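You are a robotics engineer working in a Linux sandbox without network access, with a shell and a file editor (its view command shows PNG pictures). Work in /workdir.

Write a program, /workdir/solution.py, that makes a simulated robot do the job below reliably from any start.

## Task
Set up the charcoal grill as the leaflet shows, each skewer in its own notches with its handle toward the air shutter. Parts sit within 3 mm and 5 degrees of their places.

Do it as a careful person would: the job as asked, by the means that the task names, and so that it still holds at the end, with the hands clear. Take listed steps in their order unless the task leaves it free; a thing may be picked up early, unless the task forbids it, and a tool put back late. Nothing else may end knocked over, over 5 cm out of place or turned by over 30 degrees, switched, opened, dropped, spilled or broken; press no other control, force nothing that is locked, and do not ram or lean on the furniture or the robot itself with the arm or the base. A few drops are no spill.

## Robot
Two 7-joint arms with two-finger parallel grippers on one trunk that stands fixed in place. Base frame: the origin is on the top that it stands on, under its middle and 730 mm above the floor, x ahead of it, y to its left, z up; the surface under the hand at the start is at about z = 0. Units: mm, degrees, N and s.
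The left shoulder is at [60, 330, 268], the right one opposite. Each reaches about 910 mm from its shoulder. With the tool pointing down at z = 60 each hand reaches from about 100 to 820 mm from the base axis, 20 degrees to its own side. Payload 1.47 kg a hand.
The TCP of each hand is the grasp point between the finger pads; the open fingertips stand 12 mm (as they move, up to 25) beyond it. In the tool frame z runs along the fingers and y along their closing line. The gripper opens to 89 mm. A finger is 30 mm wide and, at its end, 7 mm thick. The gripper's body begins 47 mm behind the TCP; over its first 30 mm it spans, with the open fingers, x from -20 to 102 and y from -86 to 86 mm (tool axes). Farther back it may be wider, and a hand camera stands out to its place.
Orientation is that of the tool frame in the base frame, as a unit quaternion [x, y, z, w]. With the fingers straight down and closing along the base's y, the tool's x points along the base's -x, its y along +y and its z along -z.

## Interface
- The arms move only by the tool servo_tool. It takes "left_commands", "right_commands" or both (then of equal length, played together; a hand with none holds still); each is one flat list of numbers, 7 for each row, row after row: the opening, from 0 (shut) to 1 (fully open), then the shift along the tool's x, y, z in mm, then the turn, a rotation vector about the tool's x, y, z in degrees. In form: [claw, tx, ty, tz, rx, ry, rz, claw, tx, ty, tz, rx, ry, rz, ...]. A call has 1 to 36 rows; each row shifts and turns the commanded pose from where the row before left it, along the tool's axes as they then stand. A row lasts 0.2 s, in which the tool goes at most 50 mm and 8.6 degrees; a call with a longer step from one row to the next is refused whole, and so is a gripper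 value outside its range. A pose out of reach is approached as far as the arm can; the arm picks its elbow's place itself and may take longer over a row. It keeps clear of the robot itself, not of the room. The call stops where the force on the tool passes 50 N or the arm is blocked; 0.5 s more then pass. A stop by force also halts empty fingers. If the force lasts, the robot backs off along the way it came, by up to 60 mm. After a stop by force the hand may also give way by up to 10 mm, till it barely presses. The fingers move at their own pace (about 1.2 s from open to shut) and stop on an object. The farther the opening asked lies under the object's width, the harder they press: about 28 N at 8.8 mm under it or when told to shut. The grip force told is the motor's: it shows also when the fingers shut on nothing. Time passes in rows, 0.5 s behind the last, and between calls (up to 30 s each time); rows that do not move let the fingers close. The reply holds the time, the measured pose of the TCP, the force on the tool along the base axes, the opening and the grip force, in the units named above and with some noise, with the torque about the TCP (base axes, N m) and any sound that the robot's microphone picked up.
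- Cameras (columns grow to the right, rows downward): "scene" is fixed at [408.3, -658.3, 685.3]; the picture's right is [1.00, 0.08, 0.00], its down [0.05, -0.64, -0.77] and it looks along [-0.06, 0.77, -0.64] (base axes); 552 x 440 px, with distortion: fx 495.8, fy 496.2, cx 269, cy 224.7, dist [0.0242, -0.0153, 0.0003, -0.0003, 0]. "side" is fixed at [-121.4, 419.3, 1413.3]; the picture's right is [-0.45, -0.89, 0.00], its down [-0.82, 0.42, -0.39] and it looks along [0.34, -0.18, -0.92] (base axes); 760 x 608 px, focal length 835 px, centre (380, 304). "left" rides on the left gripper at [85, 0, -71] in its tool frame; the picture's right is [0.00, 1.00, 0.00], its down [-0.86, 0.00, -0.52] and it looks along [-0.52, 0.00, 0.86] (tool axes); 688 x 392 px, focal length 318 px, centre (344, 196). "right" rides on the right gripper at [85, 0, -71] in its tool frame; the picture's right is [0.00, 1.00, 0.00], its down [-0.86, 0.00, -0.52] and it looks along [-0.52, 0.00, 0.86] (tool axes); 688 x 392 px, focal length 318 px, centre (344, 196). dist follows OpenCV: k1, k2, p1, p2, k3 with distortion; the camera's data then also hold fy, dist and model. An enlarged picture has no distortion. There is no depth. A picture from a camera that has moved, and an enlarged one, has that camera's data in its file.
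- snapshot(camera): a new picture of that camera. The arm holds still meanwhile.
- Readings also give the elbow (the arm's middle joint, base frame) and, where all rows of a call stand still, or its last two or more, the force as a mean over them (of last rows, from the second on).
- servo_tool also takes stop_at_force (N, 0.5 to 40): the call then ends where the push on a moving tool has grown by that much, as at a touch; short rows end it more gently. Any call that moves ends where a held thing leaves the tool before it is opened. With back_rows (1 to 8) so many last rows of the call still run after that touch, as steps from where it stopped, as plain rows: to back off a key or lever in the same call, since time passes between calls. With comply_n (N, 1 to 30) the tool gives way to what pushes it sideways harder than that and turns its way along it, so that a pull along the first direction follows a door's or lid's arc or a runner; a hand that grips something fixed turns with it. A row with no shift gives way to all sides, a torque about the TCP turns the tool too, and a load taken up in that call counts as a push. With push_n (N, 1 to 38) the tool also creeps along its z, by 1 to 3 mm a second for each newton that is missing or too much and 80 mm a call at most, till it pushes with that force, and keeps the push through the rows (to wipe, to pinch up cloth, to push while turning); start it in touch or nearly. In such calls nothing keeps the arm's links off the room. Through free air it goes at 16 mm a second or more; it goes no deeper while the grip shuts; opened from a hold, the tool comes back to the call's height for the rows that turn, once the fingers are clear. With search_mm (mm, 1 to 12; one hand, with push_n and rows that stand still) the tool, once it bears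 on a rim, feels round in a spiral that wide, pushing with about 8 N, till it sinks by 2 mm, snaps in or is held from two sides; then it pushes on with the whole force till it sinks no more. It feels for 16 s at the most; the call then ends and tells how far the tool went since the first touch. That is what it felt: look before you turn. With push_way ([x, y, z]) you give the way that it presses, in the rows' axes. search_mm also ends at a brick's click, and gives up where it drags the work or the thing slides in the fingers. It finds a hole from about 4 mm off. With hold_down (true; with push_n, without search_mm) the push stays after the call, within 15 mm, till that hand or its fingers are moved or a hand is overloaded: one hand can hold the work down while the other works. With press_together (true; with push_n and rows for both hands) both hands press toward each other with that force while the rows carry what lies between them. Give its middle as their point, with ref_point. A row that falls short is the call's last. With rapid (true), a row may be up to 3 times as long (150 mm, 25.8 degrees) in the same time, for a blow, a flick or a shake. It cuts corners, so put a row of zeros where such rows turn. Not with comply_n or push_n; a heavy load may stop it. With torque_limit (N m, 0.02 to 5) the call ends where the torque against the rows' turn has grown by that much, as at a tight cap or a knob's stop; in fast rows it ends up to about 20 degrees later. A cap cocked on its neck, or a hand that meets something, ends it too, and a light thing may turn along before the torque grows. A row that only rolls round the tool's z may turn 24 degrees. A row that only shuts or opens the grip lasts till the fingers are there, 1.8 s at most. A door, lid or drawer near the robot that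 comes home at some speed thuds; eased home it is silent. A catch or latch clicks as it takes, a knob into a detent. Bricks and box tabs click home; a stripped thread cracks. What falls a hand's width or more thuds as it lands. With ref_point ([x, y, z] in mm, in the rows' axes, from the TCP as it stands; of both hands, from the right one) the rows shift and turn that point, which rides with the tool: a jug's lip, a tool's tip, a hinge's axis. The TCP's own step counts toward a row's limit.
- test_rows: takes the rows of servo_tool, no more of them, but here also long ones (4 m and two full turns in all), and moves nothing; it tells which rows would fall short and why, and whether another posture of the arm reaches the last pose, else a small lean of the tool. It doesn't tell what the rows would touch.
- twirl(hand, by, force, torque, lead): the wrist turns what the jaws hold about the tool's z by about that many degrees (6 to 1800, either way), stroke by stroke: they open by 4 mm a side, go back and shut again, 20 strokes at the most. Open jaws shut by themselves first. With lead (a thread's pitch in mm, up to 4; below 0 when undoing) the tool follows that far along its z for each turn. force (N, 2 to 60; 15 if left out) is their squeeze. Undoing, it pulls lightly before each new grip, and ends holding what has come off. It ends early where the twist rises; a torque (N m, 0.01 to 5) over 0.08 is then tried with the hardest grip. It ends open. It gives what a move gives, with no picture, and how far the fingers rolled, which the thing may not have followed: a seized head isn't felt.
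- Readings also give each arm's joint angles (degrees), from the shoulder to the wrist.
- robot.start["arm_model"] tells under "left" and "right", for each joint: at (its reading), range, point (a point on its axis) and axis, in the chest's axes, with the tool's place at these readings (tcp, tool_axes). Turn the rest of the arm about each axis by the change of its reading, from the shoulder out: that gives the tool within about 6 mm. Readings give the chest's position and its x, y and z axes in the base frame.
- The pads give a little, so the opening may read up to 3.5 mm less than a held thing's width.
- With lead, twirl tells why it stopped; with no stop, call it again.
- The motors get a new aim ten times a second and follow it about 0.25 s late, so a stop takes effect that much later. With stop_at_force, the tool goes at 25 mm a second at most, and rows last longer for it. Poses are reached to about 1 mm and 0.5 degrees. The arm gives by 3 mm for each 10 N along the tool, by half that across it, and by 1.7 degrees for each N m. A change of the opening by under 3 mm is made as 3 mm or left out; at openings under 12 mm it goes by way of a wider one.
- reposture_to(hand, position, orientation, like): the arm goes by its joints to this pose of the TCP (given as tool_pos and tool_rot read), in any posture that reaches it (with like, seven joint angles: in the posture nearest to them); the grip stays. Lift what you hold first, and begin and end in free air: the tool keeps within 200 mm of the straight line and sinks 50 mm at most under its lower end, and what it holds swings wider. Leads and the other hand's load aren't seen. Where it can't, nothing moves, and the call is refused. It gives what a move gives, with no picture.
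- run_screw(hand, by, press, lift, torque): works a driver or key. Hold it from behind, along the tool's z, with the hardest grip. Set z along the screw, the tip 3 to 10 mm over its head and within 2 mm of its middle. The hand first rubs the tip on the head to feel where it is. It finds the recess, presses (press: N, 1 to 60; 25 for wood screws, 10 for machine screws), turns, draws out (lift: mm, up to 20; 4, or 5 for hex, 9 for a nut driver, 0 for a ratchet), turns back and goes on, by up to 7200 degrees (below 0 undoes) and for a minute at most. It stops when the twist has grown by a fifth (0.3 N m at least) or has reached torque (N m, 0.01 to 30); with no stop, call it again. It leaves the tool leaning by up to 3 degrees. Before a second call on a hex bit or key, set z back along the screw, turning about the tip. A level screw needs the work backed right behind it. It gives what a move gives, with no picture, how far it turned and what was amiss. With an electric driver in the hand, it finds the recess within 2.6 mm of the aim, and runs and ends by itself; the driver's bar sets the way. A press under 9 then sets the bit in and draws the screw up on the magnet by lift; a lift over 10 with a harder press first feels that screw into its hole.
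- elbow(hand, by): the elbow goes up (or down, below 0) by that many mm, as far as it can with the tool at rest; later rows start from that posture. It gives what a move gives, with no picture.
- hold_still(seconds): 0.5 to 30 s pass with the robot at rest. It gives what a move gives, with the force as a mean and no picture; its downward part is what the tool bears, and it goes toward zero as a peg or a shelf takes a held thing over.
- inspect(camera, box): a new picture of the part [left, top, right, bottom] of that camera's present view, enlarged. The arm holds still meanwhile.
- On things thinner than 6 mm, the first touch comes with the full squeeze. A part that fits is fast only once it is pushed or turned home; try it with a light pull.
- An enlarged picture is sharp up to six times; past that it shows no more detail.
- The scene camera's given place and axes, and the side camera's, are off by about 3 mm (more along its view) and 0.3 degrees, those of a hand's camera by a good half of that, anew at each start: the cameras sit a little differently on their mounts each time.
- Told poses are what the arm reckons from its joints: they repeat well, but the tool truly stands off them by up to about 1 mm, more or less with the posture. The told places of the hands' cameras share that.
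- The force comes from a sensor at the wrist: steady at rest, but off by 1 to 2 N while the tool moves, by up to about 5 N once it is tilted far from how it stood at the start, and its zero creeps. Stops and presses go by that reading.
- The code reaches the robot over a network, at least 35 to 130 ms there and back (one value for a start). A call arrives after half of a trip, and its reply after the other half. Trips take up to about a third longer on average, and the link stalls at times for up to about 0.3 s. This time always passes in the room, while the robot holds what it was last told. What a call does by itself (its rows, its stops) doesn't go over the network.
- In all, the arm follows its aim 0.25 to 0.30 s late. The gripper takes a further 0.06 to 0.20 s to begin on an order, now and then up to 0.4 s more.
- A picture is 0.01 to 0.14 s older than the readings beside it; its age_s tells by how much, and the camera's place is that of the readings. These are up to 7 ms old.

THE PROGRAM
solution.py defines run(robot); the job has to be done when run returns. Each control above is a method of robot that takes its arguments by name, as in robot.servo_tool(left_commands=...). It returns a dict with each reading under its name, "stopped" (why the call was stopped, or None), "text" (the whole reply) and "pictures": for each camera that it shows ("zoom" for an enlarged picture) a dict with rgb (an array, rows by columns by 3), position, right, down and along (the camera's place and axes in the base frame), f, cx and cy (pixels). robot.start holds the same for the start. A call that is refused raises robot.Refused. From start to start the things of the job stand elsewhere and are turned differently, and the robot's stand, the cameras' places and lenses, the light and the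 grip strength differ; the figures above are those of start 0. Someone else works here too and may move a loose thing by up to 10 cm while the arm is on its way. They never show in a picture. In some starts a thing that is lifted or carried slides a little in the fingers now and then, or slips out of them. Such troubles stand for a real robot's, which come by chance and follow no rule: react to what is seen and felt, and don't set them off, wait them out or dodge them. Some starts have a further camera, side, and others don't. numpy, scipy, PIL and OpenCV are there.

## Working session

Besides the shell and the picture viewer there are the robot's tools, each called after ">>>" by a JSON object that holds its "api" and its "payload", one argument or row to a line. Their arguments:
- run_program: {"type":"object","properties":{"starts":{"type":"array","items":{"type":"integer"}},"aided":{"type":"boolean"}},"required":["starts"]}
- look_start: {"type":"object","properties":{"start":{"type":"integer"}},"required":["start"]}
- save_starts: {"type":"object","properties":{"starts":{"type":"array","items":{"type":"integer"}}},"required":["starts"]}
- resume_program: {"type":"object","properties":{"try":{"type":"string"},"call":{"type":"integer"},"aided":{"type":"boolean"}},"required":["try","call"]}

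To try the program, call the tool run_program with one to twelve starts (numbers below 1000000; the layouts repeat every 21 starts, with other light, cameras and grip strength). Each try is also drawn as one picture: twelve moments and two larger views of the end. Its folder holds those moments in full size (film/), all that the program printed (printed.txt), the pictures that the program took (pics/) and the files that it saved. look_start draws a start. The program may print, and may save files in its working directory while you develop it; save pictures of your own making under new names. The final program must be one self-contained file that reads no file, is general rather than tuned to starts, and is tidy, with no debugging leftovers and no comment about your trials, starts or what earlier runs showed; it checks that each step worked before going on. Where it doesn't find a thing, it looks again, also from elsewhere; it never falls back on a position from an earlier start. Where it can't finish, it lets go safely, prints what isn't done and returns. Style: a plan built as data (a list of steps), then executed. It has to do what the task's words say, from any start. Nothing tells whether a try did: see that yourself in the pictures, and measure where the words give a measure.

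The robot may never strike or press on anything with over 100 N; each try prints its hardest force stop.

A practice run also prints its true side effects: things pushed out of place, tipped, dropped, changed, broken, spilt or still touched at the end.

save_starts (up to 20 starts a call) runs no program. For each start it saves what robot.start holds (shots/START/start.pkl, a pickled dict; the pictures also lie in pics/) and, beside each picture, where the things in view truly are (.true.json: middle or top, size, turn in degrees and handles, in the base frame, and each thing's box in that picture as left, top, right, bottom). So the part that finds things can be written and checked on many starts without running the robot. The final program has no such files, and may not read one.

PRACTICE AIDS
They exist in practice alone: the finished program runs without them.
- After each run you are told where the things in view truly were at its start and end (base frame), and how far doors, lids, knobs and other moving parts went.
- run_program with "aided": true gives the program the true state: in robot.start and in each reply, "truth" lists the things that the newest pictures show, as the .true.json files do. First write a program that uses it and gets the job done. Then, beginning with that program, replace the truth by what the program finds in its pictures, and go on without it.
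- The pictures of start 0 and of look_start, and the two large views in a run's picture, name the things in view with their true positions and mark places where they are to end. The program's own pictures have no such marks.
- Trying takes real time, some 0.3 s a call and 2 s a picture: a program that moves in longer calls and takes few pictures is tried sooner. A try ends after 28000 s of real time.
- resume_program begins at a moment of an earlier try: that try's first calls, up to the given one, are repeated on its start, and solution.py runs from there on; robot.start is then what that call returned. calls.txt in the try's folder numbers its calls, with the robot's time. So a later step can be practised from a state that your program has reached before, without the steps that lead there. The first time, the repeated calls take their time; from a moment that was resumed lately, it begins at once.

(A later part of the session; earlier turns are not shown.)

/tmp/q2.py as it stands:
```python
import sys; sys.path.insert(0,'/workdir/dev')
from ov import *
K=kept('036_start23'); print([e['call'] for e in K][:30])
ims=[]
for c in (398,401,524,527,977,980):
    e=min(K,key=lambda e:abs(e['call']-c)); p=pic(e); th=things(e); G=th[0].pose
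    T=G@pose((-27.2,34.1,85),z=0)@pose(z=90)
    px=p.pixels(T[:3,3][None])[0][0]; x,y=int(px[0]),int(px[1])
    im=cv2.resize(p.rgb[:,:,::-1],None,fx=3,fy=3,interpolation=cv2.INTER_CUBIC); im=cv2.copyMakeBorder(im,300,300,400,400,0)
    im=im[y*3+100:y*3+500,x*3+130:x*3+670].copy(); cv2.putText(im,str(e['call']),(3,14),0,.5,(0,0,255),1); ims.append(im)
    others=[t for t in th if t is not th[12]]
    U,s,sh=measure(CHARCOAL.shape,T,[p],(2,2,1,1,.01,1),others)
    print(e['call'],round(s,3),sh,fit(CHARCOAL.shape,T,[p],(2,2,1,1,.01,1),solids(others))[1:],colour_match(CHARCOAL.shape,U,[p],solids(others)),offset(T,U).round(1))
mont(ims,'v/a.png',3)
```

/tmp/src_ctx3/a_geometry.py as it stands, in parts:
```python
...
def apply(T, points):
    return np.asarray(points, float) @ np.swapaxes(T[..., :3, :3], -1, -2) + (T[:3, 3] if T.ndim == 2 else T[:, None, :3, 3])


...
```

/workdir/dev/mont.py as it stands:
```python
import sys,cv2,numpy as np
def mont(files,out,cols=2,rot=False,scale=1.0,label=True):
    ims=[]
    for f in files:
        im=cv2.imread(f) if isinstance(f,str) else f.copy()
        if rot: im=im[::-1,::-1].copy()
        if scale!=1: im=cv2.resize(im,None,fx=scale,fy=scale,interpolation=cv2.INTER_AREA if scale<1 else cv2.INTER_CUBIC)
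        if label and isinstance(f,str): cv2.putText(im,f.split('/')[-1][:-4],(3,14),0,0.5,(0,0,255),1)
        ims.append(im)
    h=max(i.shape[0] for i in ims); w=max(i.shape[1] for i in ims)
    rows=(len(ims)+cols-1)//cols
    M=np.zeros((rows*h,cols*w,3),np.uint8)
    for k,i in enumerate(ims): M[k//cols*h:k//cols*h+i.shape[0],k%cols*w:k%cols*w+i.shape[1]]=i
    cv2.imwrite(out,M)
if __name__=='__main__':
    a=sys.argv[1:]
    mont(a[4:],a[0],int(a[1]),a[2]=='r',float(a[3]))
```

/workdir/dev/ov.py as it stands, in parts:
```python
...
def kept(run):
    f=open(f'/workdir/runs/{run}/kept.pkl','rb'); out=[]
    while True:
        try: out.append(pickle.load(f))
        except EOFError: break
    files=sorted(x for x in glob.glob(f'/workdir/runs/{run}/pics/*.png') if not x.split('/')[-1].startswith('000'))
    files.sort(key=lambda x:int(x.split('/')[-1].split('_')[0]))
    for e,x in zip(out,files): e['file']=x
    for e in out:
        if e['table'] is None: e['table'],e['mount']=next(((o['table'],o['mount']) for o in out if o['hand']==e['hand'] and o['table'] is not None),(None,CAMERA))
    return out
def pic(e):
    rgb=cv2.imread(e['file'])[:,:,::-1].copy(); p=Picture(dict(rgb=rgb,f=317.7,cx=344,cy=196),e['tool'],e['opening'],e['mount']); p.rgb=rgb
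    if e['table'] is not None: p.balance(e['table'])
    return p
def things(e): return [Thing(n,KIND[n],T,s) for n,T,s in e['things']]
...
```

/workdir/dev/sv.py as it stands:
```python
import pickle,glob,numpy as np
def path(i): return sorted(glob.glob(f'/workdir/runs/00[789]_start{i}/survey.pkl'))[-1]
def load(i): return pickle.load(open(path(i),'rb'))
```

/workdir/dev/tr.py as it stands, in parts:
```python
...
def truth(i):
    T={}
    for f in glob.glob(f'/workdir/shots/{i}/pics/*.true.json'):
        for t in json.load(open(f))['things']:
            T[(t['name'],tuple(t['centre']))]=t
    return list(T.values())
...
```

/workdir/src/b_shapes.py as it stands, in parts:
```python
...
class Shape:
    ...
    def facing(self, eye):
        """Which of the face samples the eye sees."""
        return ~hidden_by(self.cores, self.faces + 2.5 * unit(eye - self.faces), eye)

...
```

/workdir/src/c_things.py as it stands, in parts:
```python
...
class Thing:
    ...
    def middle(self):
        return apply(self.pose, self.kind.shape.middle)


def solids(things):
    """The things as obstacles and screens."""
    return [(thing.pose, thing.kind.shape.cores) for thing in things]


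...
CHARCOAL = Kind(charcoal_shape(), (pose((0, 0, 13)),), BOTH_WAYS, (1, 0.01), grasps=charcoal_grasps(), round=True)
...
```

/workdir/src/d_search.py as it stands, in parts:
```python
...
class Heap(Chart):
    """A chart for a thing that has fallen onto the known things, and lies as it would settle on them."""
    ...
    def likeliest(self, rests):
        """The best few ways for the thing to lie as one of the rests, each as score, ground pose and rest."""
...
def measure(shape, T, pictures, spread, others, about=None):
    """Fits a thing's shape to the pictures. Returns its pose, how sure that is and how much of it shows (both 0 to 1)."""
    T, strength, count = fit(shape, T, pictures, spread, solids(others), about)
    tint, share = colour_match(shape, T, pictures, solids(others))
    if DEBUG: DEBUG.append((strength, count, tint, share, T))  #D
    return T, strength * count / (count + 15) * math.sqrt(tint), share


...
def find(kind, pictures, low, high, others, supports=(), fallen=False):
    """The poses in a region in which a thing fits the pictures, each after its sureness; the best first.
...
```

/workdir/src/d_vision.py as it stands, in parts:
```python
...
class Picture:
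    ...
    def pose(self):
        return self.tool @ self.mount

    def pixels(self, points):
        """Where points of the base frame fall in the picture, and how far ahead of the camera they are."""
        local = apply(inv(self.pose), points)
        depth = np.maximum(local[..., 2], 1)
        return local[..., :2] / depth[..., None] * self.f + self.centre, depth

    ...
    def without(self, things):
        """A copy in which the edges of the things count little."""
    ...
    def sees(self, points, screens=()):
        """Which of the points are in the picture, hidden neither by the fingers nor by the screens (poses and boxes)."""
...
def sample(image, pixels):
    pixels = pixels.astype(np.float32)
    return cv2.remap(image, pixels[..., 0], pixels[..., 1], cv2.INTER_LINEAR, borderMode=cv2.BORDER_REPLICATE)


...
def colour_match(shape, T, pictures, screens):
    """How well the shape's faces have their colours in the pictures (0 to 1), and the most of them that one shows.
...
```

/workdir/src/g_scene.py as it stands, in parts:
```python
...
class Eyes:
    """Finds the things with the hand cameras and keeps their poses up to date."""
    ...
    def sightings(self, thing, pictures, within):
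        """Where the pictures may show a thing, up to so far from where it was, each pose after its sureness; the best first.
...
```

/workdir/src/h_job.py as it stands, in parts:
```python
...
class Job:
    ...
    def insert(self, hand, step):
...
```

View /workdir/v/a.png

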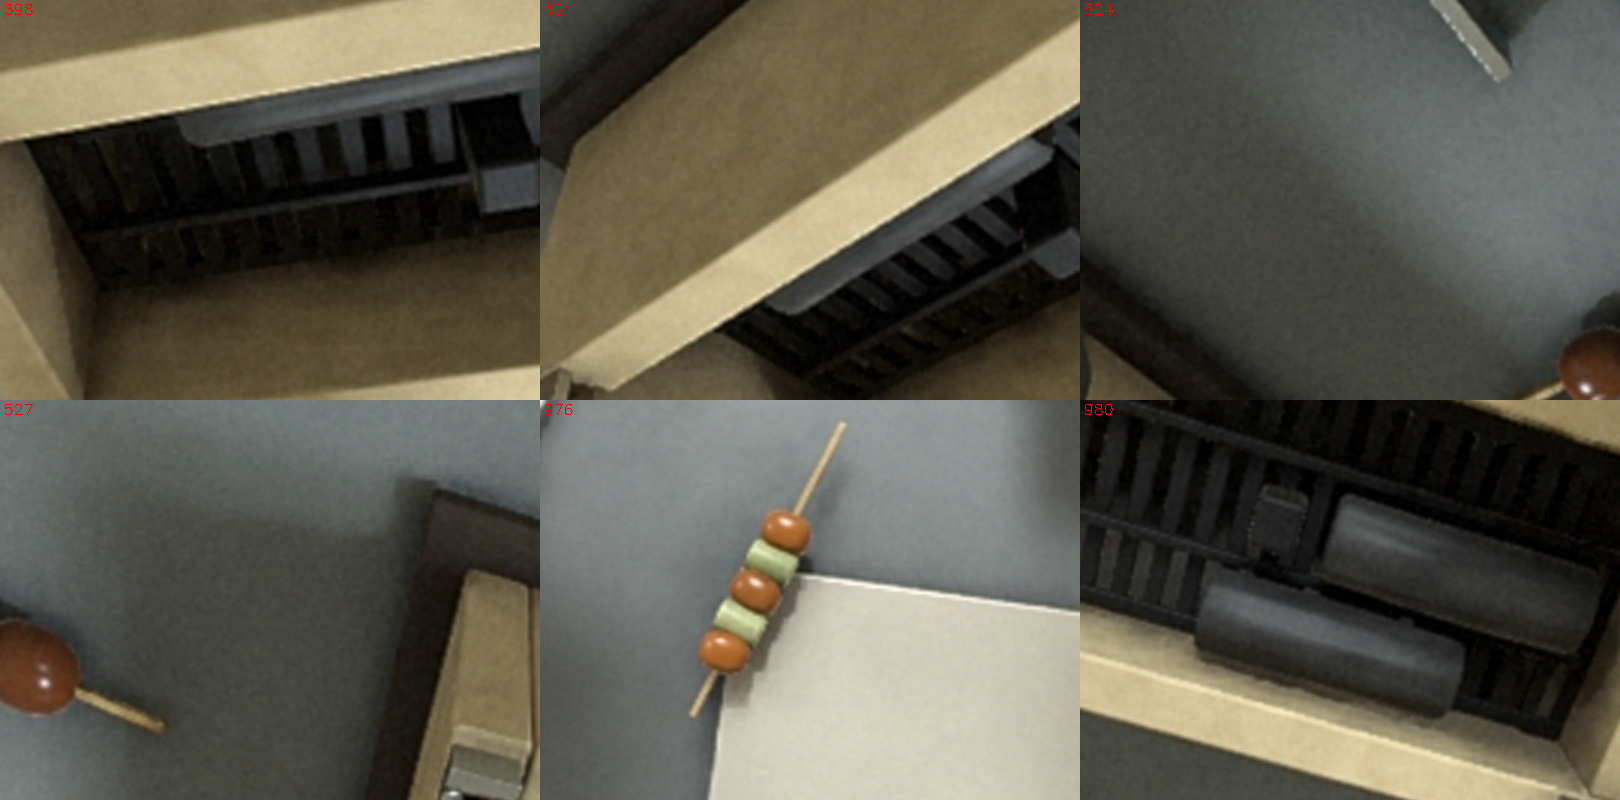

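```bash
cd /workdir; cat > /tmp/q3.py <<'E'
import sys; sys.path.insert(0,'/workdir/dev')
from ov import *
K=kept('036_start23'); print(len(K), len(glob.glob('/workdir/runs/036_start23/pics/*.png')))
print([(e['call'],e.get('file','').split('/')[-1]) for e in K][:32])
E
dev/py /tmp/q3.py; sed -n '500,530p' runs/036_start23/calls.txt | cut -c1-120
```

```text
132 133
[(398, '440_left.png'), (401, '444_left.png'), (404, '447_left.png'), (407, '450_left.png'), (410, '453_left.png'), (413, '456_left.png'), (416, '459_left.png'), (420, '463_left.png'), (424, '467_left.png'), (428, '471_left.png'), (432, '475_left.png'), (442, '479_left.png'), (446, '490_right.png'), (450, '494_right.png'), (454, '498_right.png'), (458, '502_right.png'), (462, '506_right.png'), (465, '511_right.png'), (476, '514_right.png'), (479, '525_left.png'), (484, '528_left.png'), (487, '533_left.png'), (491, '537_left.png'), (494, '541_left.png'), (498, '544_left.png'), (501, '548_left.png'), (524, '551_left.png'), (527, '575_left.png'), (530, '578_left.png'), (533, '582_left.png'), (536, '585_left.png'), (539, '588_left.png')]
500 868.5 s hold_still
501 868.6 s snapshot
502 878.2 s reposture_to
503 880.0 s reposture_to
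504 881.6 s reposture_to
505 883.9 s reposture_to
506 886.5 s reposture_to
507 889.2 s reposture_to
508 891.9 s reposture_to
509 894.7 s servo_tool
510 899.5 s servo_tool
511 900.3 s servo_tool
512 907.1 s servo_tool
513 909.5 s servo_tool
514 911.4 s servo_tool
515 914.4 s reposture_to
516 916.3 s reposture_to
517 918.9 s reposture_to
518 921.2 s reposture_to
519 922.8 s reposture_to
520 924.6 s reposture_to
521 926.4 s reposture_to
522 928.3 s reposture_to
523 929.5 s hold_still
524 929.6 s snapshot
525 932.7 s reposture_to
526 934.0 s hold_still
527 934.0 s snapshot
528 938.6 s reposture_to
529 939.9 s hold_still
530 939.9 s snapshot
```

```bash
cd /workdir; sed -i "s/    for e,x in zip(out,files): e\['file'\]=x/    for e,x in zip(out,files[max(len(files)-len(out),0):]): e['file']=x/" dev/ov.py; dev/py /tmp/q2.py
```

```text
[398, 401, 404, 407, 410, 413, 416, 420, 424, 428, 432, 442, 446, 450, 454, 458, 462, 465, 476, 479, 484, 487, 491, 494, 498, 501, 524, 527, 530, 533]
398 0.149 0.2781456953642384 (0.3506189209679872, 37) (np.float64(0.354758981777274), np.float64(0.2781456953642384)) [-1.   0.3  0.2  0.1 -0.   0.1]
401 0.147 0.4 (0.33286572094952865, 38) (np.float64(0.38143743210753717), np.float64(0.4)) [-0.3  0.2  0.   0.  -0.   0.1]
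524 0.166 1.0 (0.3135112169365802, 48) (np.float64(0.4848551103673781), np.float64(1.0)) [-0.3 -0.5 -0.1  0.1 -0.   0.5]
527 0.156 1.0 (0.30505469453102474, 48) (np.float64(0.4527882442192027), np.float64(1.0)) [-0.1 -0.2  0.   0.1 -0.   0.7]
976 0.227 1.0 (0.3858094155070299, 77) (np.float64(0.4942053808036602), np.float64(1.0)) [-1.7  0.1 -0.1  0.  -0.  -0.2]
980 0.24 1.0 (0.4444318275290186, 44) (np.float64(0.52485451665952), np.float64(1.0)) [-0.6  0.3  0.1 -0.   0.   0. ]
```

View /workdir/v/a.png

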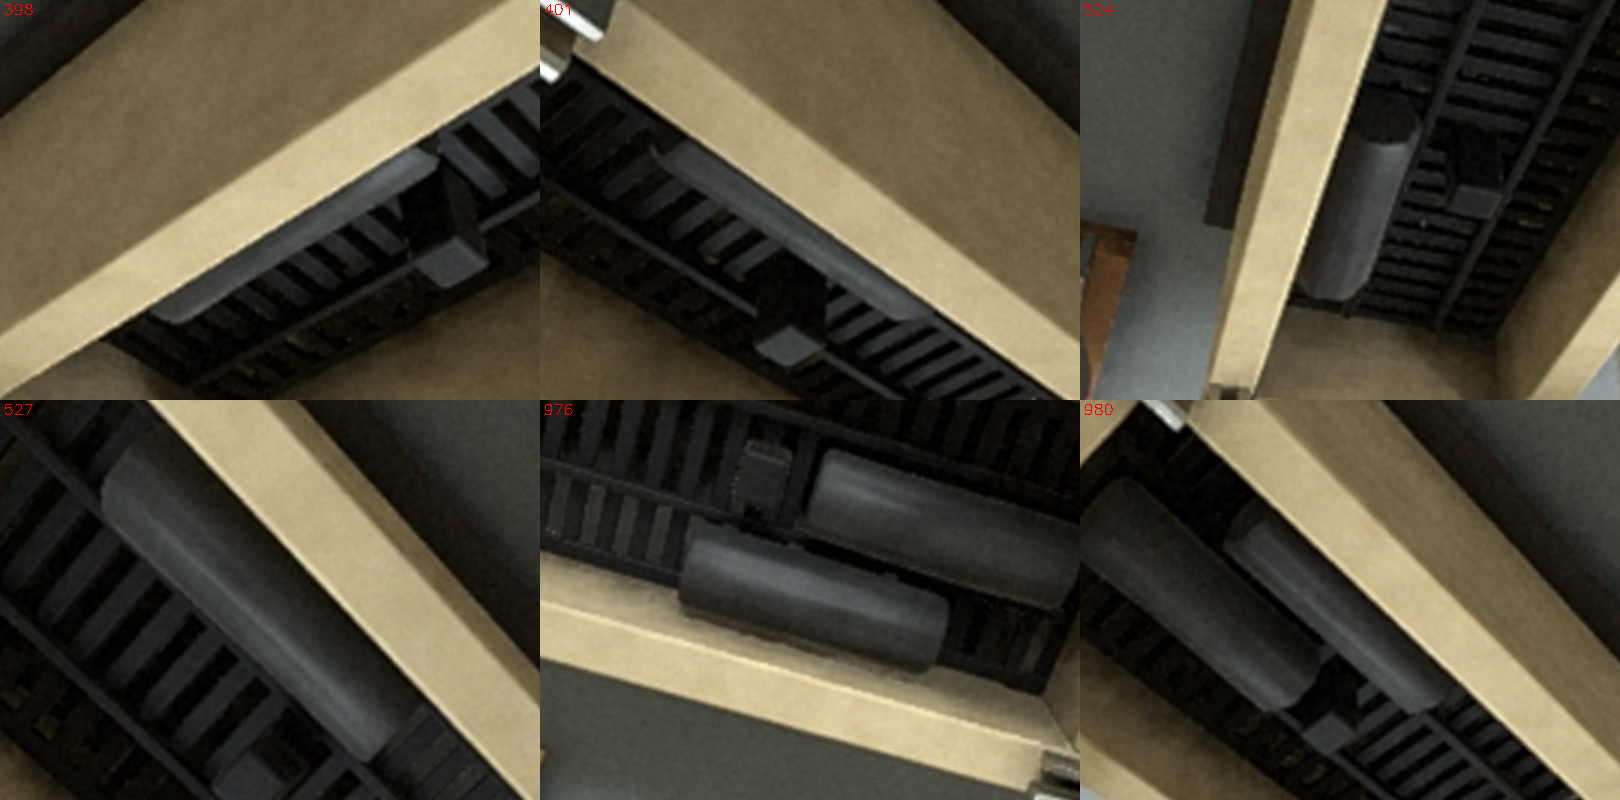

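```bash
cd /workdir; cat > /tmp/q4.py <<'E'
import sys; sys.path.insert(0,'/workdir/dev')
from ov import *
K=kept('036_start23')
for cs in ((398,401),(410,413),(524,527),(536,539),(601,604),(976,980)):
    E=[min(K,key=lambda e:abs(e['call']-c)) for c in cs]; th=things(E[0]); G=th[0].pose
    T=G@pose((-27.2,34.1,85),z=90); others=[t for t in th[:11]]+[th[13]]+[t for t in th[11:13] if t.seated]
    ps=[pic(e) for e in E]; pw=[p.without(others) for p in ps]
    r=[measure(CHARCOAL.shape,T,q,(2,2,1,1,.01,1),others)[1:] for q in (ps,pw)]
    low,high=T[:2,3]-130,T[:2,3]+130
    heap=Heap(pw,low,high,others,CHARCOAL); c=heap.likeliest(CHARCOAL.sides)
    print(cs,np.round(r,2).tolist(),[(round(float(s),3),round(norm((g@r)[:3,3]-T[:3,3]))) for s,g,r in c])
    f=find(CHARCOAL,pw,low,high,others,others,True); print('   ',[(round(float(s),3),round(norm(U[:3,3]-T[:3,3]))) for s,U in f[:6]])
E
dev/py /tmp/q4.py
```

```text
(398, 401) [[0.15, 0.44], [0.11, 0.44]] [(0.161, 24), (0.139, 61), (0.134, 53), (0.133, 43), (0.119, 57), (0.115, 40), (0.106, 80), (0.101, 58)]
    [(0.07, 58), (0.066, 58), (0.066, 58), (0.049, 31), (0.047, 33), (0.045, 31)]
(410, 413) [[0.18, 1.0], [0.11, 1.0]] [(0.136, 34), (0.125, 72), (0.12, 80), (0.117, 43), (0.112, 25), (0.111, 50), (0.111, 114), (0.108, 44)]
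    [(0.072, 51), (0.072, 51), (0.068, 51), (0.066, 113), (0.066, 113), (0.06, 36)]
(524, 527) [[0.2, 1.0], [0.09, 1.0]] [(0.151, 5), (0.145, 118), (0.138, 70), (0.123, 70), (0.122, 79), (0.121, 95), (0.117, 51), (0.116, 42)]
    [(0.074, 60), (0.072, 60), (0.072, 60), (0.067, 102), (0.066, 24), (0.066, 102)]
(536, 539) [[0.21, 1.0], [0.1, 1.0]] [(0.128, 87), (0.126, 34), (0.124, 8), (0.119, 85), (0.117, 63), (0.116, 30), (0.115, 28), (0.111, 83)]
    [(0.101, 2), (0.101, 2), (0.075, 39), (0.071, 89), (0.071, 4), (0.065, 89)]
(601, 604) [[0.16, 1.0], [0.09, 1.0]] [(0.162, 30), (0.144, 62), (0.132, 73), (0.13, 29), (0.127, 58), (0.123, 50), (0.106, 83), (0.106, 103)]
    [(0.058, 67), (0.058, 67), (0.058, 30), (0.058, 30), (0.057, 67), (0.056, 23)]
(976, 980) [[0.27, 1.0], [0.15, 1.0]] [(0.179, 6), (0.153, 36), (0.139, 28), (0.134, 32), (0.12, 48), (0.12, 43), (0.119, 67), (0.117, 84)]
    [(0.156, 2), (0.156, 2), (0.147, 2), (0.086, 19), (0.086, 19), (0.085, 20)]
```

```bash
cd /workdir; grep -c "seen charcoal" runs/03[3-5]*/log.txt; sed -n 100,135p runs/035_start24/log.txt | cut -c1-170; echo; sed -n 114,135p runs/035_start25/log.txt | cut -c1-170; python3 - <<'E'
import pickle
f=open('/workdir/runs/035_start24/truth.pkl','rb')
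for i in range(60): e=pickle.load(f)
print(e)
E
```

```text
runs/033_start21/log.txt:2
runs/033_start22/log.txt:2
runs/034_start21/log.txt:6
runs/034_start22/log.txt:8
runs/035_start23/log.txt:51
runs/035_start24/log.txt:50
runs/035_start25/log.txt:19
runs/035_start26/log.txt:2
[348 622s] DROP charcoal stick [300. 304. 174.] 0.0
[352 628s] squeeze [15.4, 14.8] 0.0
[352 628s] TROUBLE the charcoal stick slipped out of the fingers
[369 658s] dropped in? [ 1.43  0.72  0.44 -0.01  0.03  0.1 ] 0.04
[375 665s] seen charcoal stick [322. 261.  96.] up [0.   0.02 1.  ] 0.11 | true ([265.0, 306.0, 84.0], -93.0, 180) 74
[388 687s] seen charcoal stick [319. 211.  82.] up [-0.    0.12  0.99] 0.09 | true ([265.0, 306.0, 84.0], -93.0, 180) 109
[441 789s] seen charcoal stick [636. -77.  37.] up [-0.    0.06  1.  ] 0.08 | true ([645.0, -76.0, 13.0], -100.0, 0) 26
[455 812s] seen charcoal stick [505.  21.  10.] up [-0.   -0.1   0.99] 0.06 | true ([645.0, -76.0, 13.0], -100.0, 0) 171
[462 823s] seen charcoal stick [271. 303.  91.] up [ 0.   -0.06  1.  ] 0.1 | true ([265.0, 306.0, 84.0], -93.0, 180) 10
[462 823s] TROUBLE no hand can get at the charcoal stick or at its place
[468 832s] seen charcoal stick [267. 306.  86.] up [ 0.   -0.04  1.  ] 0.11 | true ([265.0, 306.0, 84.0], -93.0, 180) 3
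[481 854s] seen charcoal stick [272. 306.  89.] up [-0.    0.03  1.  ] 0.11 | true ([265.0, 306.0, 84.0], -93.0, 180) 9
[541 969s] seen charcoal stick [502.  13.  10.] up [-0.   -0.08  1.  ] 0.05 | true ([645.0, -76.0, 13.0], -100.0, 0) 168
[548 980s] seen charcoal stick [267. 306.  88.] up [-0.   -0.08  1.  ] 0.18 | true ([265.0, 306.0, 84.0], -93.0, 180) 5
[565 1012s] seen charcoal stick [653. -75.  37.] up [-0.   -0.06  1.  ] 0.08 | true ([645.0, -76.0, 13.0], -100.0, 0) 25
[565 1012s] TROUBLE no hand can get at the charcoal stick or at its place
[578 1037s] seen charcoal stick [268. 305.  88.] up [-0.   -0.09  1.  ] 0.13 | true ([265.0, 306.0, 84.0], -93.0, 180) 5
[590 1057s] seen charcoal stick [267. 306.  85.] up [ 0.   -0.04  1.  ] 0.13 | true ([265.0, 306.0, 84.0], -93.0, 180) 2
[596 1066s] seen charcoal stick [321. 240.  90.] up [ 0.   -0.01  1.  ] 0.11 | true ([265.0, 306.0, 84.0], -93.0, 180) 87
[654 1175s] seen charcoal stick [375. 658.   6.] up [-0.    0.03  1.  ] 0.05 | true ([265.0, 306.0, 84.0], -93.0, 180) 377
[670 1202s] seen charcoal stick [663. -73.  37.] up [-0.  0.  1.] 0.05 | true ([645.0, -76.0, 13.0], -100.0, 0) 30
[685 1231s] seen charcoal stick [634. -50.  38.] up [-0.    0.12  0.99] 0.06 | true ([645.0, -76.0, 13.0], -100.0, 0) 38
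[685 1231s] TROUBLE no hand can get at the charcoal stick or at its place
[693 1243s] seen charcoal stick [267. 306.  88.] up [-0.   -0.13  0.99] 0.12 | true ([265.0, 306.0, 84.0], -93.0, 180) 5
[706 1266s] seen charcoal stick [273. 306.  88.] up [-0.    0.07  1.  ] 0.1 | true ([265.0, 306.0, 84.0], -93.0, 180) 9
[712 1276s] seen charcoal stick [390. 542.  13.] up [ 0.   -0.05  1.  ] 0.04 | true ([265.0, 306.0, 84.0], -93.0, 180) 276
[758 1351s] seen charcoal stick [370. 588.   7.] up [ 0.   -0.05  1.  ] 0.06 | true ([265.0, 306.0, 84.0], -93.0, 180) 311
[772 1395s] seen charcoal stick [272. 307.  95.] up [-0.   -0.03  1.  ] 0.11 | true ([265.0, 306.0, 84.0], -93.0, 180) 13
[789 1426s] seen charcoal stick [651. -76.  42.] up [0.   0.1  0.99] 0.08 | true ([645.0, -76.0, 13.0], -100.0, 0) 30
[803 1451s] seen charcoal stick [289. 248. 116.] up [ 0.   -0.01  1.  ] 0.07 | true ([265.0, 306.0, 84.0], -93.0, 180) 71
[803 1451s] TROUBLE no hand can get at the charcoal stick or at its place
[810 1463s] seen charcoal stick [271. 309.  93.] up [ 0.   -0.03  1.  ] 0.1 | true ([265.0, 306.0, 84.0], -93.0, 180) 11
[822 1484s] seen charcoal stick [324. 277.  81.] up [-0.    0.04  1.  ] 0.13 | true ([265.0, 306.0, 84.0], -93.0, 180) 66
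[828 1494s] seen charcoal stick [322. 238.  82.] up [-0.    0.04  1.  ] 0.1 | true ([265.0, 306.0, 84.0], -93.0, 180) 89
[882 1596s] seen charcoal stick [639. -70.  35.] up [-0.    0.12  0.99] 0.08 | true ([645.0, -76.0, 13.0], -100.0, 0) 24
[898 1627s] seen charcoal stick [503.  20.  10.] up [-0.   -0.1   0.99] 0.05 | true ([645.0, -76.0, 13.0], -100.0, 0) 172

[378 662s] DROP charcoal stick [426. 226. 201.] 17.22
[382 669s] squeeze [20.5, 21.1] 0.0
[382 669s] TROUBLE the charcoal stick slipped out of the fingers
[391 680s] seen charcoal stick [302. 261. 114.] up [ 0.   -0.12  0.99] 0.06 | true ([425.0, 93.0, 13.0], 174.0, 135) 231
[404 702s] seen charcoal stick [425.  93.  13.] up [-0.   -0.02  1.  ] 0.37 | true ([425.0, 93.0, 13.0], 174.0, 135) 0
[404 702s] choose charcoal stick right 0 0 cost 0.4 pick [1.2 0. ] put [1.4 0.4]
[415 722s] from above [ 0.13  0.15  0.02  0.05 -0.    0.16]
[419 730s] before grasp [-0.16  0.3  -0.    0.18  0.    0.07] 0.33
[424 736s] at grasp [ 0.26  0.67  0.71 -0.01  0.03  0.26]
[427 740s] squeeze [27.9, 27.9] 26.4
[430 743s] in hand [ 0.01  0.42 -0.54] [0.26 0.61 0.03] 0.24 0.29 [ 0.  1. -1.]
[435 750s] in hand [-0.24  0.22 -0.2 ] [0.26 0.61 0.03] 0.22 0.27 [-0.2  1.  -1.2]
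[435 750s] grill [-0.41 -0.23 -0.36  0.    0.    0.09] 0.28
[438 755s] in hand [-0.21  0.26 -0.13] [0.26 0.61 0.03] 0.15 0.19 [-0.1  1.1 -1.2]
[438 755s] grill [-0.14 -0.08  0.09 -0.01  0.02 -0.02] 0.23
[439 756s] entry [-0.19 -0.37  0.14  0.18 -0.16  0.07] [ 0.   1.1 -1. ] [-0.17  0.01  0.03]
[440 759s] lowered [ 0.66 -0.78 -0.06 -0.67  0.33  0.07] [-0.5  0.1  2.3] [-0.08 -0.11  0.  ]
[457 789s] PLACED first charcoal stick onto the grate [ 0.14 -1.35  0.15  0.19  0.07 -0.15] 0.26 1.0
[457 789s]   still air shutter into its guides [ 0.12 -0.03  0.4   0.7   0.08  0.15] 0.15 1.0
[457 789s]   still grate onto the ledges [ 0.4  -0.21 -0.   -0.2   0.18  0.17] 0.25 0.79
[469 808s] seen charcoal stick [ 417. -267.   12.] up [ 0. -0.  1.] 0.39 | true ([417.0, -267.0, 13.0], -172.0, 0) 1
[469 808s] choose charcoal stick right 5 0 cost 0.4 pick [0.2 0. ] put [0.8 0.4]
(369, [{'name': 'clay table grill', 'centre': [291.0, 243.0, 62.0], 'size': [300.0, 172.0, 123.0], 'yaw': -94.0, 'tilt': 0, 'foot_top_z': [0.0, 123.0]}, {'name': 'iron fire grate', 'centre': [293.0, 245.0, 82.0], 'size': [230.0, 95.0, 32.0], 'yaw': 86.0, 'tilt': 0, 'foot_top_z': [66.0, 98.0]}, {'name': 'air shutter', 'centre': [214.0, 248.0, 60.0], 'size': [64.0, 26.0, 92.0], 'yaw': -94.0, 'tilt': 2, 'foot_top_z': [13.0, 106.0]}, {'name': 'notched rail', 'centre': [303.0, 609.0, 20.0], 'size': [250.0, 6.0, 24.0], 'yaw': -93.0, 'tilt': 0, 'foot_top_z': [8.0, 32.0]}, {'name': 'charcoal stick', 'centre': [265.0, 306.0, 84.0], 'size': [84.0, 26.0, 26.0], 'yaw': -93.0, 'tilt': 180, 'foot_top_z': [71.0, 97.0]}, {'name': 'notched rail', 'centre': [450.0, 591.0, 12.0], 'size': [250.0, 6.0, 24.0], 'yaw': 72.0, 'tilt': 0, 'foot_top_z': [0.0, 24.0]}, {'name': 'charcoal stick', 'centre': [645.0, -76.0, 13.0], 'size': [84.0, 26.0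, 26.0], 'yaw': -100.0, 'tilt': 0, 'foot_top_z': [0.0, 26.0]}, {'name': 'chicken skewer', 'centre': [462.0, 265.0, 13.0], 'size': [25.0, 172.0, 25.0], 'yaw': -3.0, 'tilt': 0, 'foot_top_z': [0.0, 25.0]}, {'name': 'pepper skewer', 'centre': [141.0, 53.0, 13.0], 'size': [25.0, 172.0, 25.0], 'yaw': 161.0, 'tilt': 0, 'foot_top_z': [0.0, 25.0]}, {'name': 'meatball skewer', 'centre': [572.0, 7.0, 13.0], 'size': [25.0, 172.0, 25.0], 'yaw': -8.0, 'tilt': 0, 'foot_top_z': [0.0, 25.0]}, {'name': 'shutter stand', 'centre': [445.0, 15.0, 20.0], 'size': [80.0, 70.0, 40.0], 'yaw': -90.0, 'tilt': 0, 'foot_top_z': [0.0, 40.0]}, {'name': 'skewer plate', 'centre': [295.0, -60.0, 5.0], 'size': [210.0, 140.0, 9.0], 'yaw': -90.0, 'tilt': 0, 'foot_top_z': [0.0, 9.0]}, {'name': 'leaflet', 'centre': [632.0, 394.0, 133.0], 'size': [420.0, 193.0, 265.0], 'yaw': -84.0, 'tilt': 0, 'foot_top_z': [0.0, 265.0]}, {'name': 'rail holder', 'centre': [327.0, 608.0, 9.0], 'size': [250.0, 90.0, 17.0], 'yaw': -93.0, 'tilt': 0, 'foot_top_z': [0.0, 17.0]}], [False, False, False, False, False, True, False, False, False, False, False, False, True, True])
```

```bash
cd /workdir; grep -E "DROP charcoal|seen charcoal" runs/035_start25/log.txt | cut -c1-150 | sed -n 6,24p; grep -E "DROP charcoal|seen charcoal" runs/034_start2*/log.txt | cut -c1-170; cat dev/lib.py | head -60
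```

```text
[404 702s] seen charcoal stick [425.  93.  13.] up [-0.   -0.02  1.  ] 0.37 | true ([425.0, 93.0, 13.0], 174.0, 135) 0
[469 808s] seen charcoal stick [ 417. -267.   12.] up [ 0. -0.  1.] 0.39 | true ([417.0, -267.0, 13.0], -172.0, 0) 1
[490 841s] DROP charcoal stick [404.  59. 193.] 2.4
[512 881s] seen charcoal stick [348. 166.  25.] up [0.01 0.33 0.94] 0.08 | true ([344.0, 177.0, 13.0], -159.0, 90) 17
[524 901s] seen charcoal stick [344. 177.  13.] up [0.   0.02 1.  ] 0.25 | true ([344.0, 177.0, 13.0], -159.0, 90) 0
[530 910s] seen charcoal stick [344. 177.  12.] up [0.   0.01 1.  ] 0.28 | true ([344.0, 177.0, 13.0], -159.0, 90) 1
[536 919s] seen charcoal stick [344. 177.  12.] up [0.   0.02 1.  ] 0.27 | true ([344.0, 177.0, 13.0], -159.0, 90) 1
[542 928s] seen charcoal stick [344. 177.  13.] up [-0.   -0.01  1.  ] 0.28 | true ([344.0, 177.0, 13.0], -159.0, 90) 0
[548 937s] seen charcoal stick [344. 177.  13.] up [-0.   -0.02  1.  ] 0.28 | true ([344.0, 177.0, 13.0], -159.0, 90) 0
[554 947s] seen charcoal stick [344. 177.  13.] up [-0. -0.  1.] 0.29 | true ([344.0, 177.0, 13.0], -159.0, 90) 1
[560 956s] seen charcoal stick [344. 177.  13.] up [-0.    0.01  1.  ] 0.32 | true ([344.0, 177.0, 13.0], -159.0, 90) 0
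[566 965s] seen charcoal stick [344. 177.  13.] up [0. 0. 1.] 0.31 | true ([344.0, 177.0, 13.0], -159.0, 90) 1
[572 975s] seen charcoal stick [344. 177.  13.] up [ 0. -0.  1.] 0.33 | true ([344.0, 177.0, 13.0], -159.0, 90) 0
[578 984s] seen charcoal stick [344. 177.  13.] up [0.   0.01 1.  ] 0.21 | true ([344.0, 177.0, 13.0], -159.0, 90) 0
[584 993s] seen charcoal stick [344. 177.  13.] up [0. 0. 1.] 0.19 | true ([344.0, 177.0, 13.0], -159.0, 90) 0
[596 1012s] seen charcoal stick [344. 177.  12.] up [-0.    0.02  1.  ] 0.27 | true ([344.0, 177.0, 13.0], -159.0, 90) 1
runs/034_start21/log.txt:[51 84s] seen charcoal stick [ 467. -202.   13.] up [-0. -0.  1.] 0.38 | true ([467.0, -201.0, 13.0], -40.0, 0) 1
runs/034_start21/log.txt:[51 84s] seen charcoal stick [559.  72.  12.] up [-0.    0.01  1.  ] 0.33 | true ([558.0, 72.0, 13.0], -92.0, 0) 1
runs/034_start21/log.txt:[364 684s] seen charcoal stick [558.  72.  13.] up [ 0. -0.  1.] 0.35 | true ([558.0, 72.0, 13.0], -92.0, 0) 1
runs/034_start21/log.txt:[390 729s] DROP charcoal stick [553.  74. 168.] 3.13
runs/034_start21/log.txt:[411 764s] seen charcoal stick [508.  84.  14.] up [-0.   -0.04  1.  ] 0.27 | true ([509.0, 85.0, 13.0], -92.0, 135) 1
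runs/034_start21/log.txt:[464 849s] seen charcoal stick [ 467. -201.   13.] up [-0. -0.  1.] 0.42 | true ([467.0, -201.0, 13.0], -40.0, 0) 1
runs/034_start21/log.txt:[493 897s] DROP charcoal stick [ 456. -189.  181.] 7.44
runs/034_start21/log.txt:[514 932s] seen charcoal stick [ 450. -191.   12.] up [0.   0.02 1.  ] 0.37 | true ([450.0, -190.0, 13.0], -45.0, 45) 1
runs/034_start22/log.txt:[51 83s] seen charcoal stick [ 349. -216.   15.] up [-0.  0.  1.] 0.29 | true ([349.0, -217.0, 13.0], -86.0, 0) 2
runs/034_start22/log.txt:[51 83s] seen charcoal stick [442. -74.  12.] up [-0. -0.  1.] 0.28 | true ([442.0, -72.0, 13.0], 157.0, 0) 3
runs/034_start22/log.txt:[330 583s] seen charcoal stick [443. -73.  14.] up [0.   0.01 1.  ] 0.4 | true ([442.0, -72.0, 13.0], 157.0, 0) 1
runs/034_start22/log.txt:[360 632s] DROP charcoal stick [395. 223. 202.] 7.88
runs/034_start22/log.txt:[373 648s] seen charcoal stick [361. 220.  94.] up [-0.    0.01  1.  ] 0.08 | true ([510.0, 168.0, 13.0], -43.0, 90) 177
runs/034_start22/log.txt:[386 670s] seen charcoal stick [510. 168.  12.] up [ 0.   -0.02  1.  ] 0.28 | true ([510.0, 168.0, 13.0], -43.0, 90) 1
runs/034_start22/log.txt:[449 772s] seen charcoal stick [ 349. -217.   13.] up [ 0. -0.  1.] 0.36 | true ([349.0, -217.0, 13.0], -86.0, 0) 1
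runs/034_start22/log.txt:[477 820s] DROP charcoal stick [320. 176. 175.] 0.0
runs/034_start22/log.txt:[490 838s] seen charcoal stick [323. 178.  89.] up [-0.   -0.05  1.  ] 0.13 | true ([320.0, 176.0, 84.0], -98.0, 0) 6
runs/034_start22/log.txt:[503 860s] seen charcoal stick [320. 176.  85.] up [-0.    0.01  1.  ] 0.17 | true ([320.0, 176.0, 84.0], -98.0, 0) 1
import sys,os; sys.path.insert(0,'/workdir/dev')
for _f in ('a_geometry','b_shapes','c_arm','c_things','d_vision','d_search','f_body','g_scene','h_job'):
    _p=f'/workdir/src/{_f}.py'
    if os.path.exists(_p): exec(compile(open(_p).read(),_p,'exec'))
import sv,pickle,time
from mont import mont
np.set_printoptions(precision=2,suppress=True,linewidth=200)
DEBUG=None
def note(*a): print(*a)
def trace(*a): pass
def landed(*a): pass
def keep(*a): pass
def report(t,s): print('seen',t.name,t.pose[:3,3],round(heading(t.pose[:,0]),1),round(s,2))
def pictures(d,mounts=None,tags=None):
    out=[]
    for h in ('left','right'):
        ps=[]
        for e in d['log']:
            if e['hand']==h and (tags is None or e['tag'] in tags or e['tag']=='overview'):
                p=Picture(e['shot'],e['tool'],e['opening'],mounts[h] if mounts else CAMERA); p.tag=e['tag']; p.hand=h; p.rgb=e['shot']['rgb']; p.truth=e['truth'] or []; p.opening=e['opening']; ps.append(p)
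        t=table_colour([p for p in ps if p.tag=='overview'])
        for p in ps: p.balance(t)
        out+=[p for p in ps if tags is None or p.tag in tags]
    return out
def overlay(p,items,zoom=1,screens=(),crop=None,fingers=True):
    im=(255*(p.rgb[:,:,::-1]/255.)**.7).astype(np.uint8)
    if zoom!=1: im=cv2.resize(im,None,fx=zoom,fy=zoom,interpolation=cv2.INTER_CUBIC)
    allp=[]
    for shape,T in items:
        t=Traces(p,shape,T,screens,2)
        if not len(t.index): continue
        e,v,w=t.nearest(.4); P=(t.pixels+.5)*zoom-.5; allp.append(P)
        for a,n,vv in zip(P,t.normals,v):
            tt=n[::-1]*[1,-1]*1.2*zoom**.5; cv2.line(im,tuple(((a-tt)*16).astype(int)),tuple(((a+tt)*16).astype(int)),(0,255,0) if vv>.2 else (0,0,255),1,cv2.LINE_AA,4)
    if crop and allp:
        c=(np.vstack(allp).min(0)+np.vstack(allp).max(0))/2; w,h=crop
        x=int(np.clip(c[0]-w/2,0,max(0,im.shape[1]-w))); y=int(np.clip(c[1]-h/2,0,max(0,im.shape[0]-h))); im=im[y:y+h,x:x+w]
    return im
def geofit(make,par,free,groups,rounds,sig,fingers=True,prior=3.):
    """groups: [T, pictures, screens]; each group's pose is free within sig (base axes about its origin). Schur per group."""
    par0=dict(par); T0=[g[0].copy() for g in groups]; mv=[np.zeros(6) for g in groups]; sig=np.array(sig,float)
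    for tol in rounds:
        S=make(par); D=[]
        for k in free:
            for h in (.01,-.01,.001,-.001):
                s=make({**par,k:par[k]+h})
                if s.edges.shape==S.edges.shape and np.abs(s.edges-S.edges).max()<.2: break
            else: s=S; print('stuck',k)
            D.append((s.edges-S.edges)/h)
        n=len(free); H=np.eye(n)/prior**2; b=-np.array([par[k]-par0[k] for k in free])/prior**2; keep=[]; Q=[]
        for gi,(T,pics,scr) in enumerate(groups):
            Hg=np.zeros((n+6,n+6)); bg=np.zeros(n+6); about=pose(T0[gi][:3,3]) if len(sig)==6 else T0[gi]
            for p in pics:
                t=Traces(p,S,T,scr,max(2,2*tol))
                if not len(t.index): continue
                e,v,w=t.nearest(tol); sl=t.sides@T[:3,:3]; E=S.edges[t.index]; Pl=apply(inv(T),t.points)
                o=(unit(Pl-E[:,:3])*sl).sum(1)
                J=np.c_[np.array([(d[t.index,:3]*sl).sum(1)+d[t.index,12]*o for d in D]).reshape(n,len(e)).T,t.rates(about)]
                Hg+=J.T@(w[:,None]*J); bg+=J.T@(w*e); Q.append(v.mean())
            A=inv(Hg[n:,n:]+np.diag(sig[:6]**-2.)); r=bg[n:]-mv[gi]/sig[:6]**2; B=Hg[:n,n:]
```

```bash
cd /workdir; cat > dev/t_coal.py <<'E'
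"""t_coal.py PART : the fallen search on look pairs with a lost stick"""
from ov import *
CASES=[('035_start23',372,1260,12,(280,272,84.5),-76),('036_start23',395,640,12,(280,272,84.5),-76),('035_start24',353,1100,12,(265,306,84.5),-93),
       ('034_start22',478,504,11,(320,176,84.5),-98),('035_start25',491,545,11,(344,177,13),-159),('035_start25',383,405,12,(425,93,13),174),('034_start22',361,387,12,(510,168,13),-43)]
def pairs():
    for run,a,b,idx,at,yaw in CASES:
        K=[e for e in kept(run) if a<=e['call']<=b]; th=things(K[0]); true=pose(at,z=yaw+90); i=0
        idx=min((11,12),key=lambda j:norm(th[j].middle[:2]-np.array(at[:2])))
        while i<len(K)-1:
            e,f=K[i:i+2]
            if e['hand']==f['hand'] and all((x['tool']@x['mount'])[2,3]<460 for x in (e,f)) and np.allclose(e['things'][idx][1],f['things'][idx][1]):
                yield run,(e,f),th,idx,true; i+=2
            else: i+=1
if __name__=='__main__':
    out=[]
    for n,(run,E,th,idx,true) in enumerate(pairs()):
        if n%2!=int(sys.argv[1]): continue
        class B: things=[copy.copy(t) for t in th]
        eyes=Eyes(B); eyes.low,eyes.high=E[0]['bounds']; t=B.things[idx]; t.fallen=True; ps=[pic(e) for e in E]
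        c=E[0]['things'][idx][1][:3,3]; near=norm(c[:2]-true[:2,3])<75
        t.pose=pose((*c[:2],13),z=40); t0=time.time(); S=eyes.sightings(t,ps,40)
        d=[norm(T[:3,3]-true[:3,3]) for s,T in S]; good=max([s for (s,T),x in zip(S,d) if x<5],default=0); bad=max([s for (s,T),x in zip(S,d) if x>14],default=0)
        print(run,E[0]['call'],'near' if near else 'far ',f'{good:.3f} {bad:.3f} {time.time()-t0:.0f}s',flush=True)
        out.append((run,E[0]['call'],near,good,bad,[(s,T) for s,T in S]))
    pickle.dump(out,open(f'/tmp/coal{sys.argv[2]}_{sys.argv[1]}.pkl','wb'))
E
dev/py dev/t_coal.py 0 a > /tmp/c0.txt & dev/py dev/t_coal.py 1 a > /tmp/c1.txt; wait; sort -k1,1 -k2,2n /tmp/c0.txt /tmp/c1.txt | column -c 200
```

```text
bash: column: command not found
```

```bash
cd /workdir; cat > dev/cs.sh <<'E'
#!/bin/bash
cd /workdir; dev/py dev/t_coal.py 0 $1 > /tmp/c0.txt & dev/py dev/t_coal.py 1 $1 > /tmp/c1.txt; wait; sort -k1,1 -k2,2n /tmp/c0.txt /tmp/c1.txt | sed 's/_start/_/' > /tmp/c_$1.txt
grep near /tmp/c_$1.txt | awk '{print $1,$2,$4,$5}' | paste - - - - - -; echo far; grep far /tmp/c_$1.txt | awk '{print $5}' | sort -r | head -20 | paste -s
E
chmod +x dev/cs.sh; sort -k1,1 -k2,2n /tmp/c0.txt /tmp/c1.txt | sed 's/_start/_/' > /tmp/c_a.txt;  grep near /tmp/c_a.txt | awk '{print $1,$2,$4,$5}' | paste - - - - - -; echo far; grep far /tmp/c_a.txt | awk '{print $5}' | sort -r | head -20 | paste -s; wc -l /tmp/c_a.txt; head -3 /tmp/c_a.txt
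```

```text
034_22 383 0.278 0.000	034_22 487 0.000 0.059	034_22 493 0.160 0.089	034_22 500 0.168 0.079	035_23 384 0.146 0.077	035_23 391 0.000 0.093
035_23 397 0.000 0.061	035_23 462 0.138 0.076	035_23 468 0.000 0.071	035_23 474 0.000 0.052	035_23 487 0.000 0.057	035_23 493 0.000 0.072
035_23 575 0.133 0.073	035_23 588 0.000 0.086	035_23 669 0.169 0.073	035_23 676 0.000 0.065	035_23 688 0.000 0.090	035_23 768 0.000 0.078
035_23 782 0.153 0.078	035_23 788 0.000 0.063	035_23 800 0.000 0.061	035_23 866 0.164 0.086	035_23 872 0.000 0.063	035_23 884 0.000 0.073
035_23 964 0.000 0.068	035_23 976 0.000 0.075	035_23 1051 0.100 0.059	035_23 1057 0.000 0.077	035_23 1071 0.125 0.078	035_23 1166 0.000 0.077
035_23 1179 0.133 0.072	035_23 1246 0.000 0.066	035_24 365 0.000 0.116	035_24 372 0.000 0.112	035_24 378 0.097 0.047	035_24 384 0.000 0.096
035_24 465 0.091 0.102	035_24 471 0.000 0.059	035_24 477 0.000 0.097	035_24 575 0.000 0.076	035_24 593 0.000 0.113	035_24 689 0.000 0.093
035_24 702 0.000 0.091	035_24 806 0.000 0.061	035_24 819 0.000 0.129	035_24 908 0.128 0.074	035_24 920 0.000 0.070	035_24 999 0.000 0.073
035_24 1012 0.000 0.086	035_25 400 0.367 0.111	036_23 398 0.000 0.046	036_23 404 0.000 0.068	036_23 410 0.000 0.064	036_23 536 0.100 0.067
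036_23 601 0.084 0.071					
far
0.176	0.144	0.115	0.111	0.105	0.103	0.103	0.094	0.086	0.086	0.083	0.081	0.080	0.080	0.080	0.079	0.079	0.078	0.078	0.076
123 /tmp/c_a.txt
034_22 370 far  0.000 0.049 2s
034_22 376 far  0.000 0.071 2s
034_22 383 near 0.278 0.000 1s
```

```bash
cd /workdir; cat > /tmp/q5.py <<'E'
import sys; sys.path.insert(0,'/workdir/dev')
from t_coal import *
R={(r[0],r[1]):r for i in (0,1) for r in pickle.load(open(f'/tmp/coala_{i}.pkl','rb'))}
def feats(T,ps,others):
    sh=CHARCOAL.shape; pts=apply(T,sh.faces); G=[];L=[];C=[]
    for p in ps:
        f=sh.facing(apply(inv(T),p.pose[:3,3])); seen=np.flatnonzero(f)[p.sees(pts[f],solids(others))]
        if not len(seen): continue
        px=p.pixels(pts[seen])[0][None]
        m=np.zeros(p.novelty.shape,np.float32); P,_,S=p.edge_pixels; m[P[:,1],P[:,0]]=S
        G+=list(sample(cv2.dilate(m,np.ones((5,5))),px)[0]); C+=list(sample(p.colour,px)[0])
    C=np.array(C).reshape(-1,3)
    return [np.mean(np.array(G)>0.15),np.mean(G),*np.median(C,0),np.median(np.abs(C[:,0]-np.median(C[:,0])))] if len(G) else [np.nan]*6
TR=[];PH=[]
for run,E,th,idx,true in pairs():
    r=R[run,E[0]['call']]; others=[t for i,t in enumerate(th) if i!=idx]; ps=[pic(e) for e in E]; pw=[p.without(others) for p in ps]
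    def row(T):
        U,s,share=measure(CHARCOAL.shape,T,ps,(1,1,1,1,.01,1),others); _,sd,_=measure(CHARCOAL.shape,U,pw,(.5,.5,.5,.5,.01,.5),others)
        return [s,sd,share,colour_match(CHARCOAL.shape,U,ps,solids(others))[0],*feats(U,ps,others),U[2,3]]
    if r[2]: TR.append(row(true)); 
    for s,T in [(s,T) for s,T in r[5] if norm(T[:3,3]-true[:3,3])>14 and s>.065][:1]: PH.append(row(T)+[norm(T[:3,3]-th[23-idx].middle)])
TR,PH=np.array(TR),np.array(PH); print('s sd share tint edgy meanedge L rg gb mad z')
for n,A in (('true',TR),('phantom in grill',PH[PH[:,10]>60]),('phantom low',PH[PH[:,10]<=60])):
    print(n,len(A)); print(np.nanpercentile(A,(5,25,50,75,95),axis=0))
print(PH[np.argsort(-PH[:,1])][:14])
E
dev/py /tmp/q5.py
```

```text
s sd share tint edgy meanedge L rg gb mad z
true 55
[[ 0.16  0.08  0.95  0.46  0.84  0.35 -1.08  0.02 -0.03  0.15 83.92]
 [ 0.18  0.1   1.    0.48  0.89  0.38 -0.89  0.03 -0.03  0.18 84.32]
 [ 0.19  0.11  1.    0.53  0.92  0.39 -0.67  0.03 -0.02  0.22 84.51]
 [ 0.21  0.14  1.    0.62  0.95  0.45 -0.55  0.05 -0.    0.25 84.64]
 [ 0.28  0.17  1.    0.67  0.98  0.58 -0.5   0.06  0.04  0.29 84.83]]
phantom in grill 60
[[  0.08   0.07   0.97   0.3    0.9    0.4   -1.77   0.03  -0.04   0.16  83.31 230.25]
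 [  0.09   0.07   1.     0.37   0.95   0.54  -1.42   0.03  -0.01   0.23  87.78 342.81]
 [  0.11   0.08   1.     0.43   0.99   0.64  -1.25   0.06   0.01   0.31  90.03 378.39]
 [  0.13   0.1    1.     0.5    1.     0.71  -0.88   0.07   0.04   0.43 106.44 460.55]
 [  0.18   0.12   1.     0.66   1.     0.77  -0.62   0.09   0.07   0.51 112.63 492.81]]
phantom low 17
[[  0.07   0.07   1.     0.37   0.45   0.14  -1.    -0.    -0.03   0.07  10.2   23.35]
 [  0.08   0.07   1.     0.47   0.59   0.26  -0.79   0.02  -0.02   0.14  35.33  28.62]
 [  0.08   0.07   1.     0.55   0.74   0.32  -0.62   0.03  -0.     0.17  36.69  32.25]
 [  0.09   0.08   1.     0.6    0.77   0.37  -0.49   0.03   0.03   0.26  39.47 169.46]
 [  0.14   0.12   1.     0.7    0.94   0.49  -0.09   0.04   0.05   0.36  45.99 516.63]]
[[  0.24   0.17   1.     0.77   0.93   0.4   -0.94   0.04  -0.     0.18  84.46 236.35]
 [  0.22   0.15   1.     0.73   1.     0.67  -0.98   0.06   0.03   0.14  59.85 296.91]
 [  0.17   0.14   0.73   0.7    0.97   0.39  -0.85   0.03  -0.01   0.13  89.04 236.76]
 [  0.17   0.13   1.     0.49   1.     0.63  -1.29   0.07   0.04   0.14  81.62 481.94]
 [  0.19   0.12   1.     0.64   0.91   0.41  -0.72   0.03  -0.02   0.15 103.73 133.27]
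 [  0.14   0.12   1.     0.49   1.     0.63  -1.38   0.06   0.04   0.22  85.28 451.52]
 [  0.18   0.12   1.     0.72   0.99   0.5   -0.99   0.04   0.01   0.23  89.09 234.18]
 [  0.14   0.12   1.     0.46   1.     0.64  -1.36   0.07   0.04   0.27  81.88 437.4 ]
 [  0.14   0.12   1.     0.55   0.99   0.64  -1.26   0.07   0.04   0.21  83.38 438.72]
 [  0.13   0.11   1.     0.31   0.99   0.74  -1.46   0.07   0.04   0.46  96.62 474.08]
 [  0.12   0.11   1.     0.69   0.92   0.38  -0.96   0.03  -0.     0.26  13.78 358.95]
 [  0.17   0.1    1.     0.63   0.85   0.39  -0.61   0.03  -0.03   0.16 102.32 131.82]
 [  0.14   0.1    1.     0.49   1.     0.64  -1.31   0.06   0.02   0.21 107.84 476.86]
 [  0.11   0.1    1.     0.5    0.99   0.67  -1.18   0.05   0.01   0.25  89.   434.18]]
```

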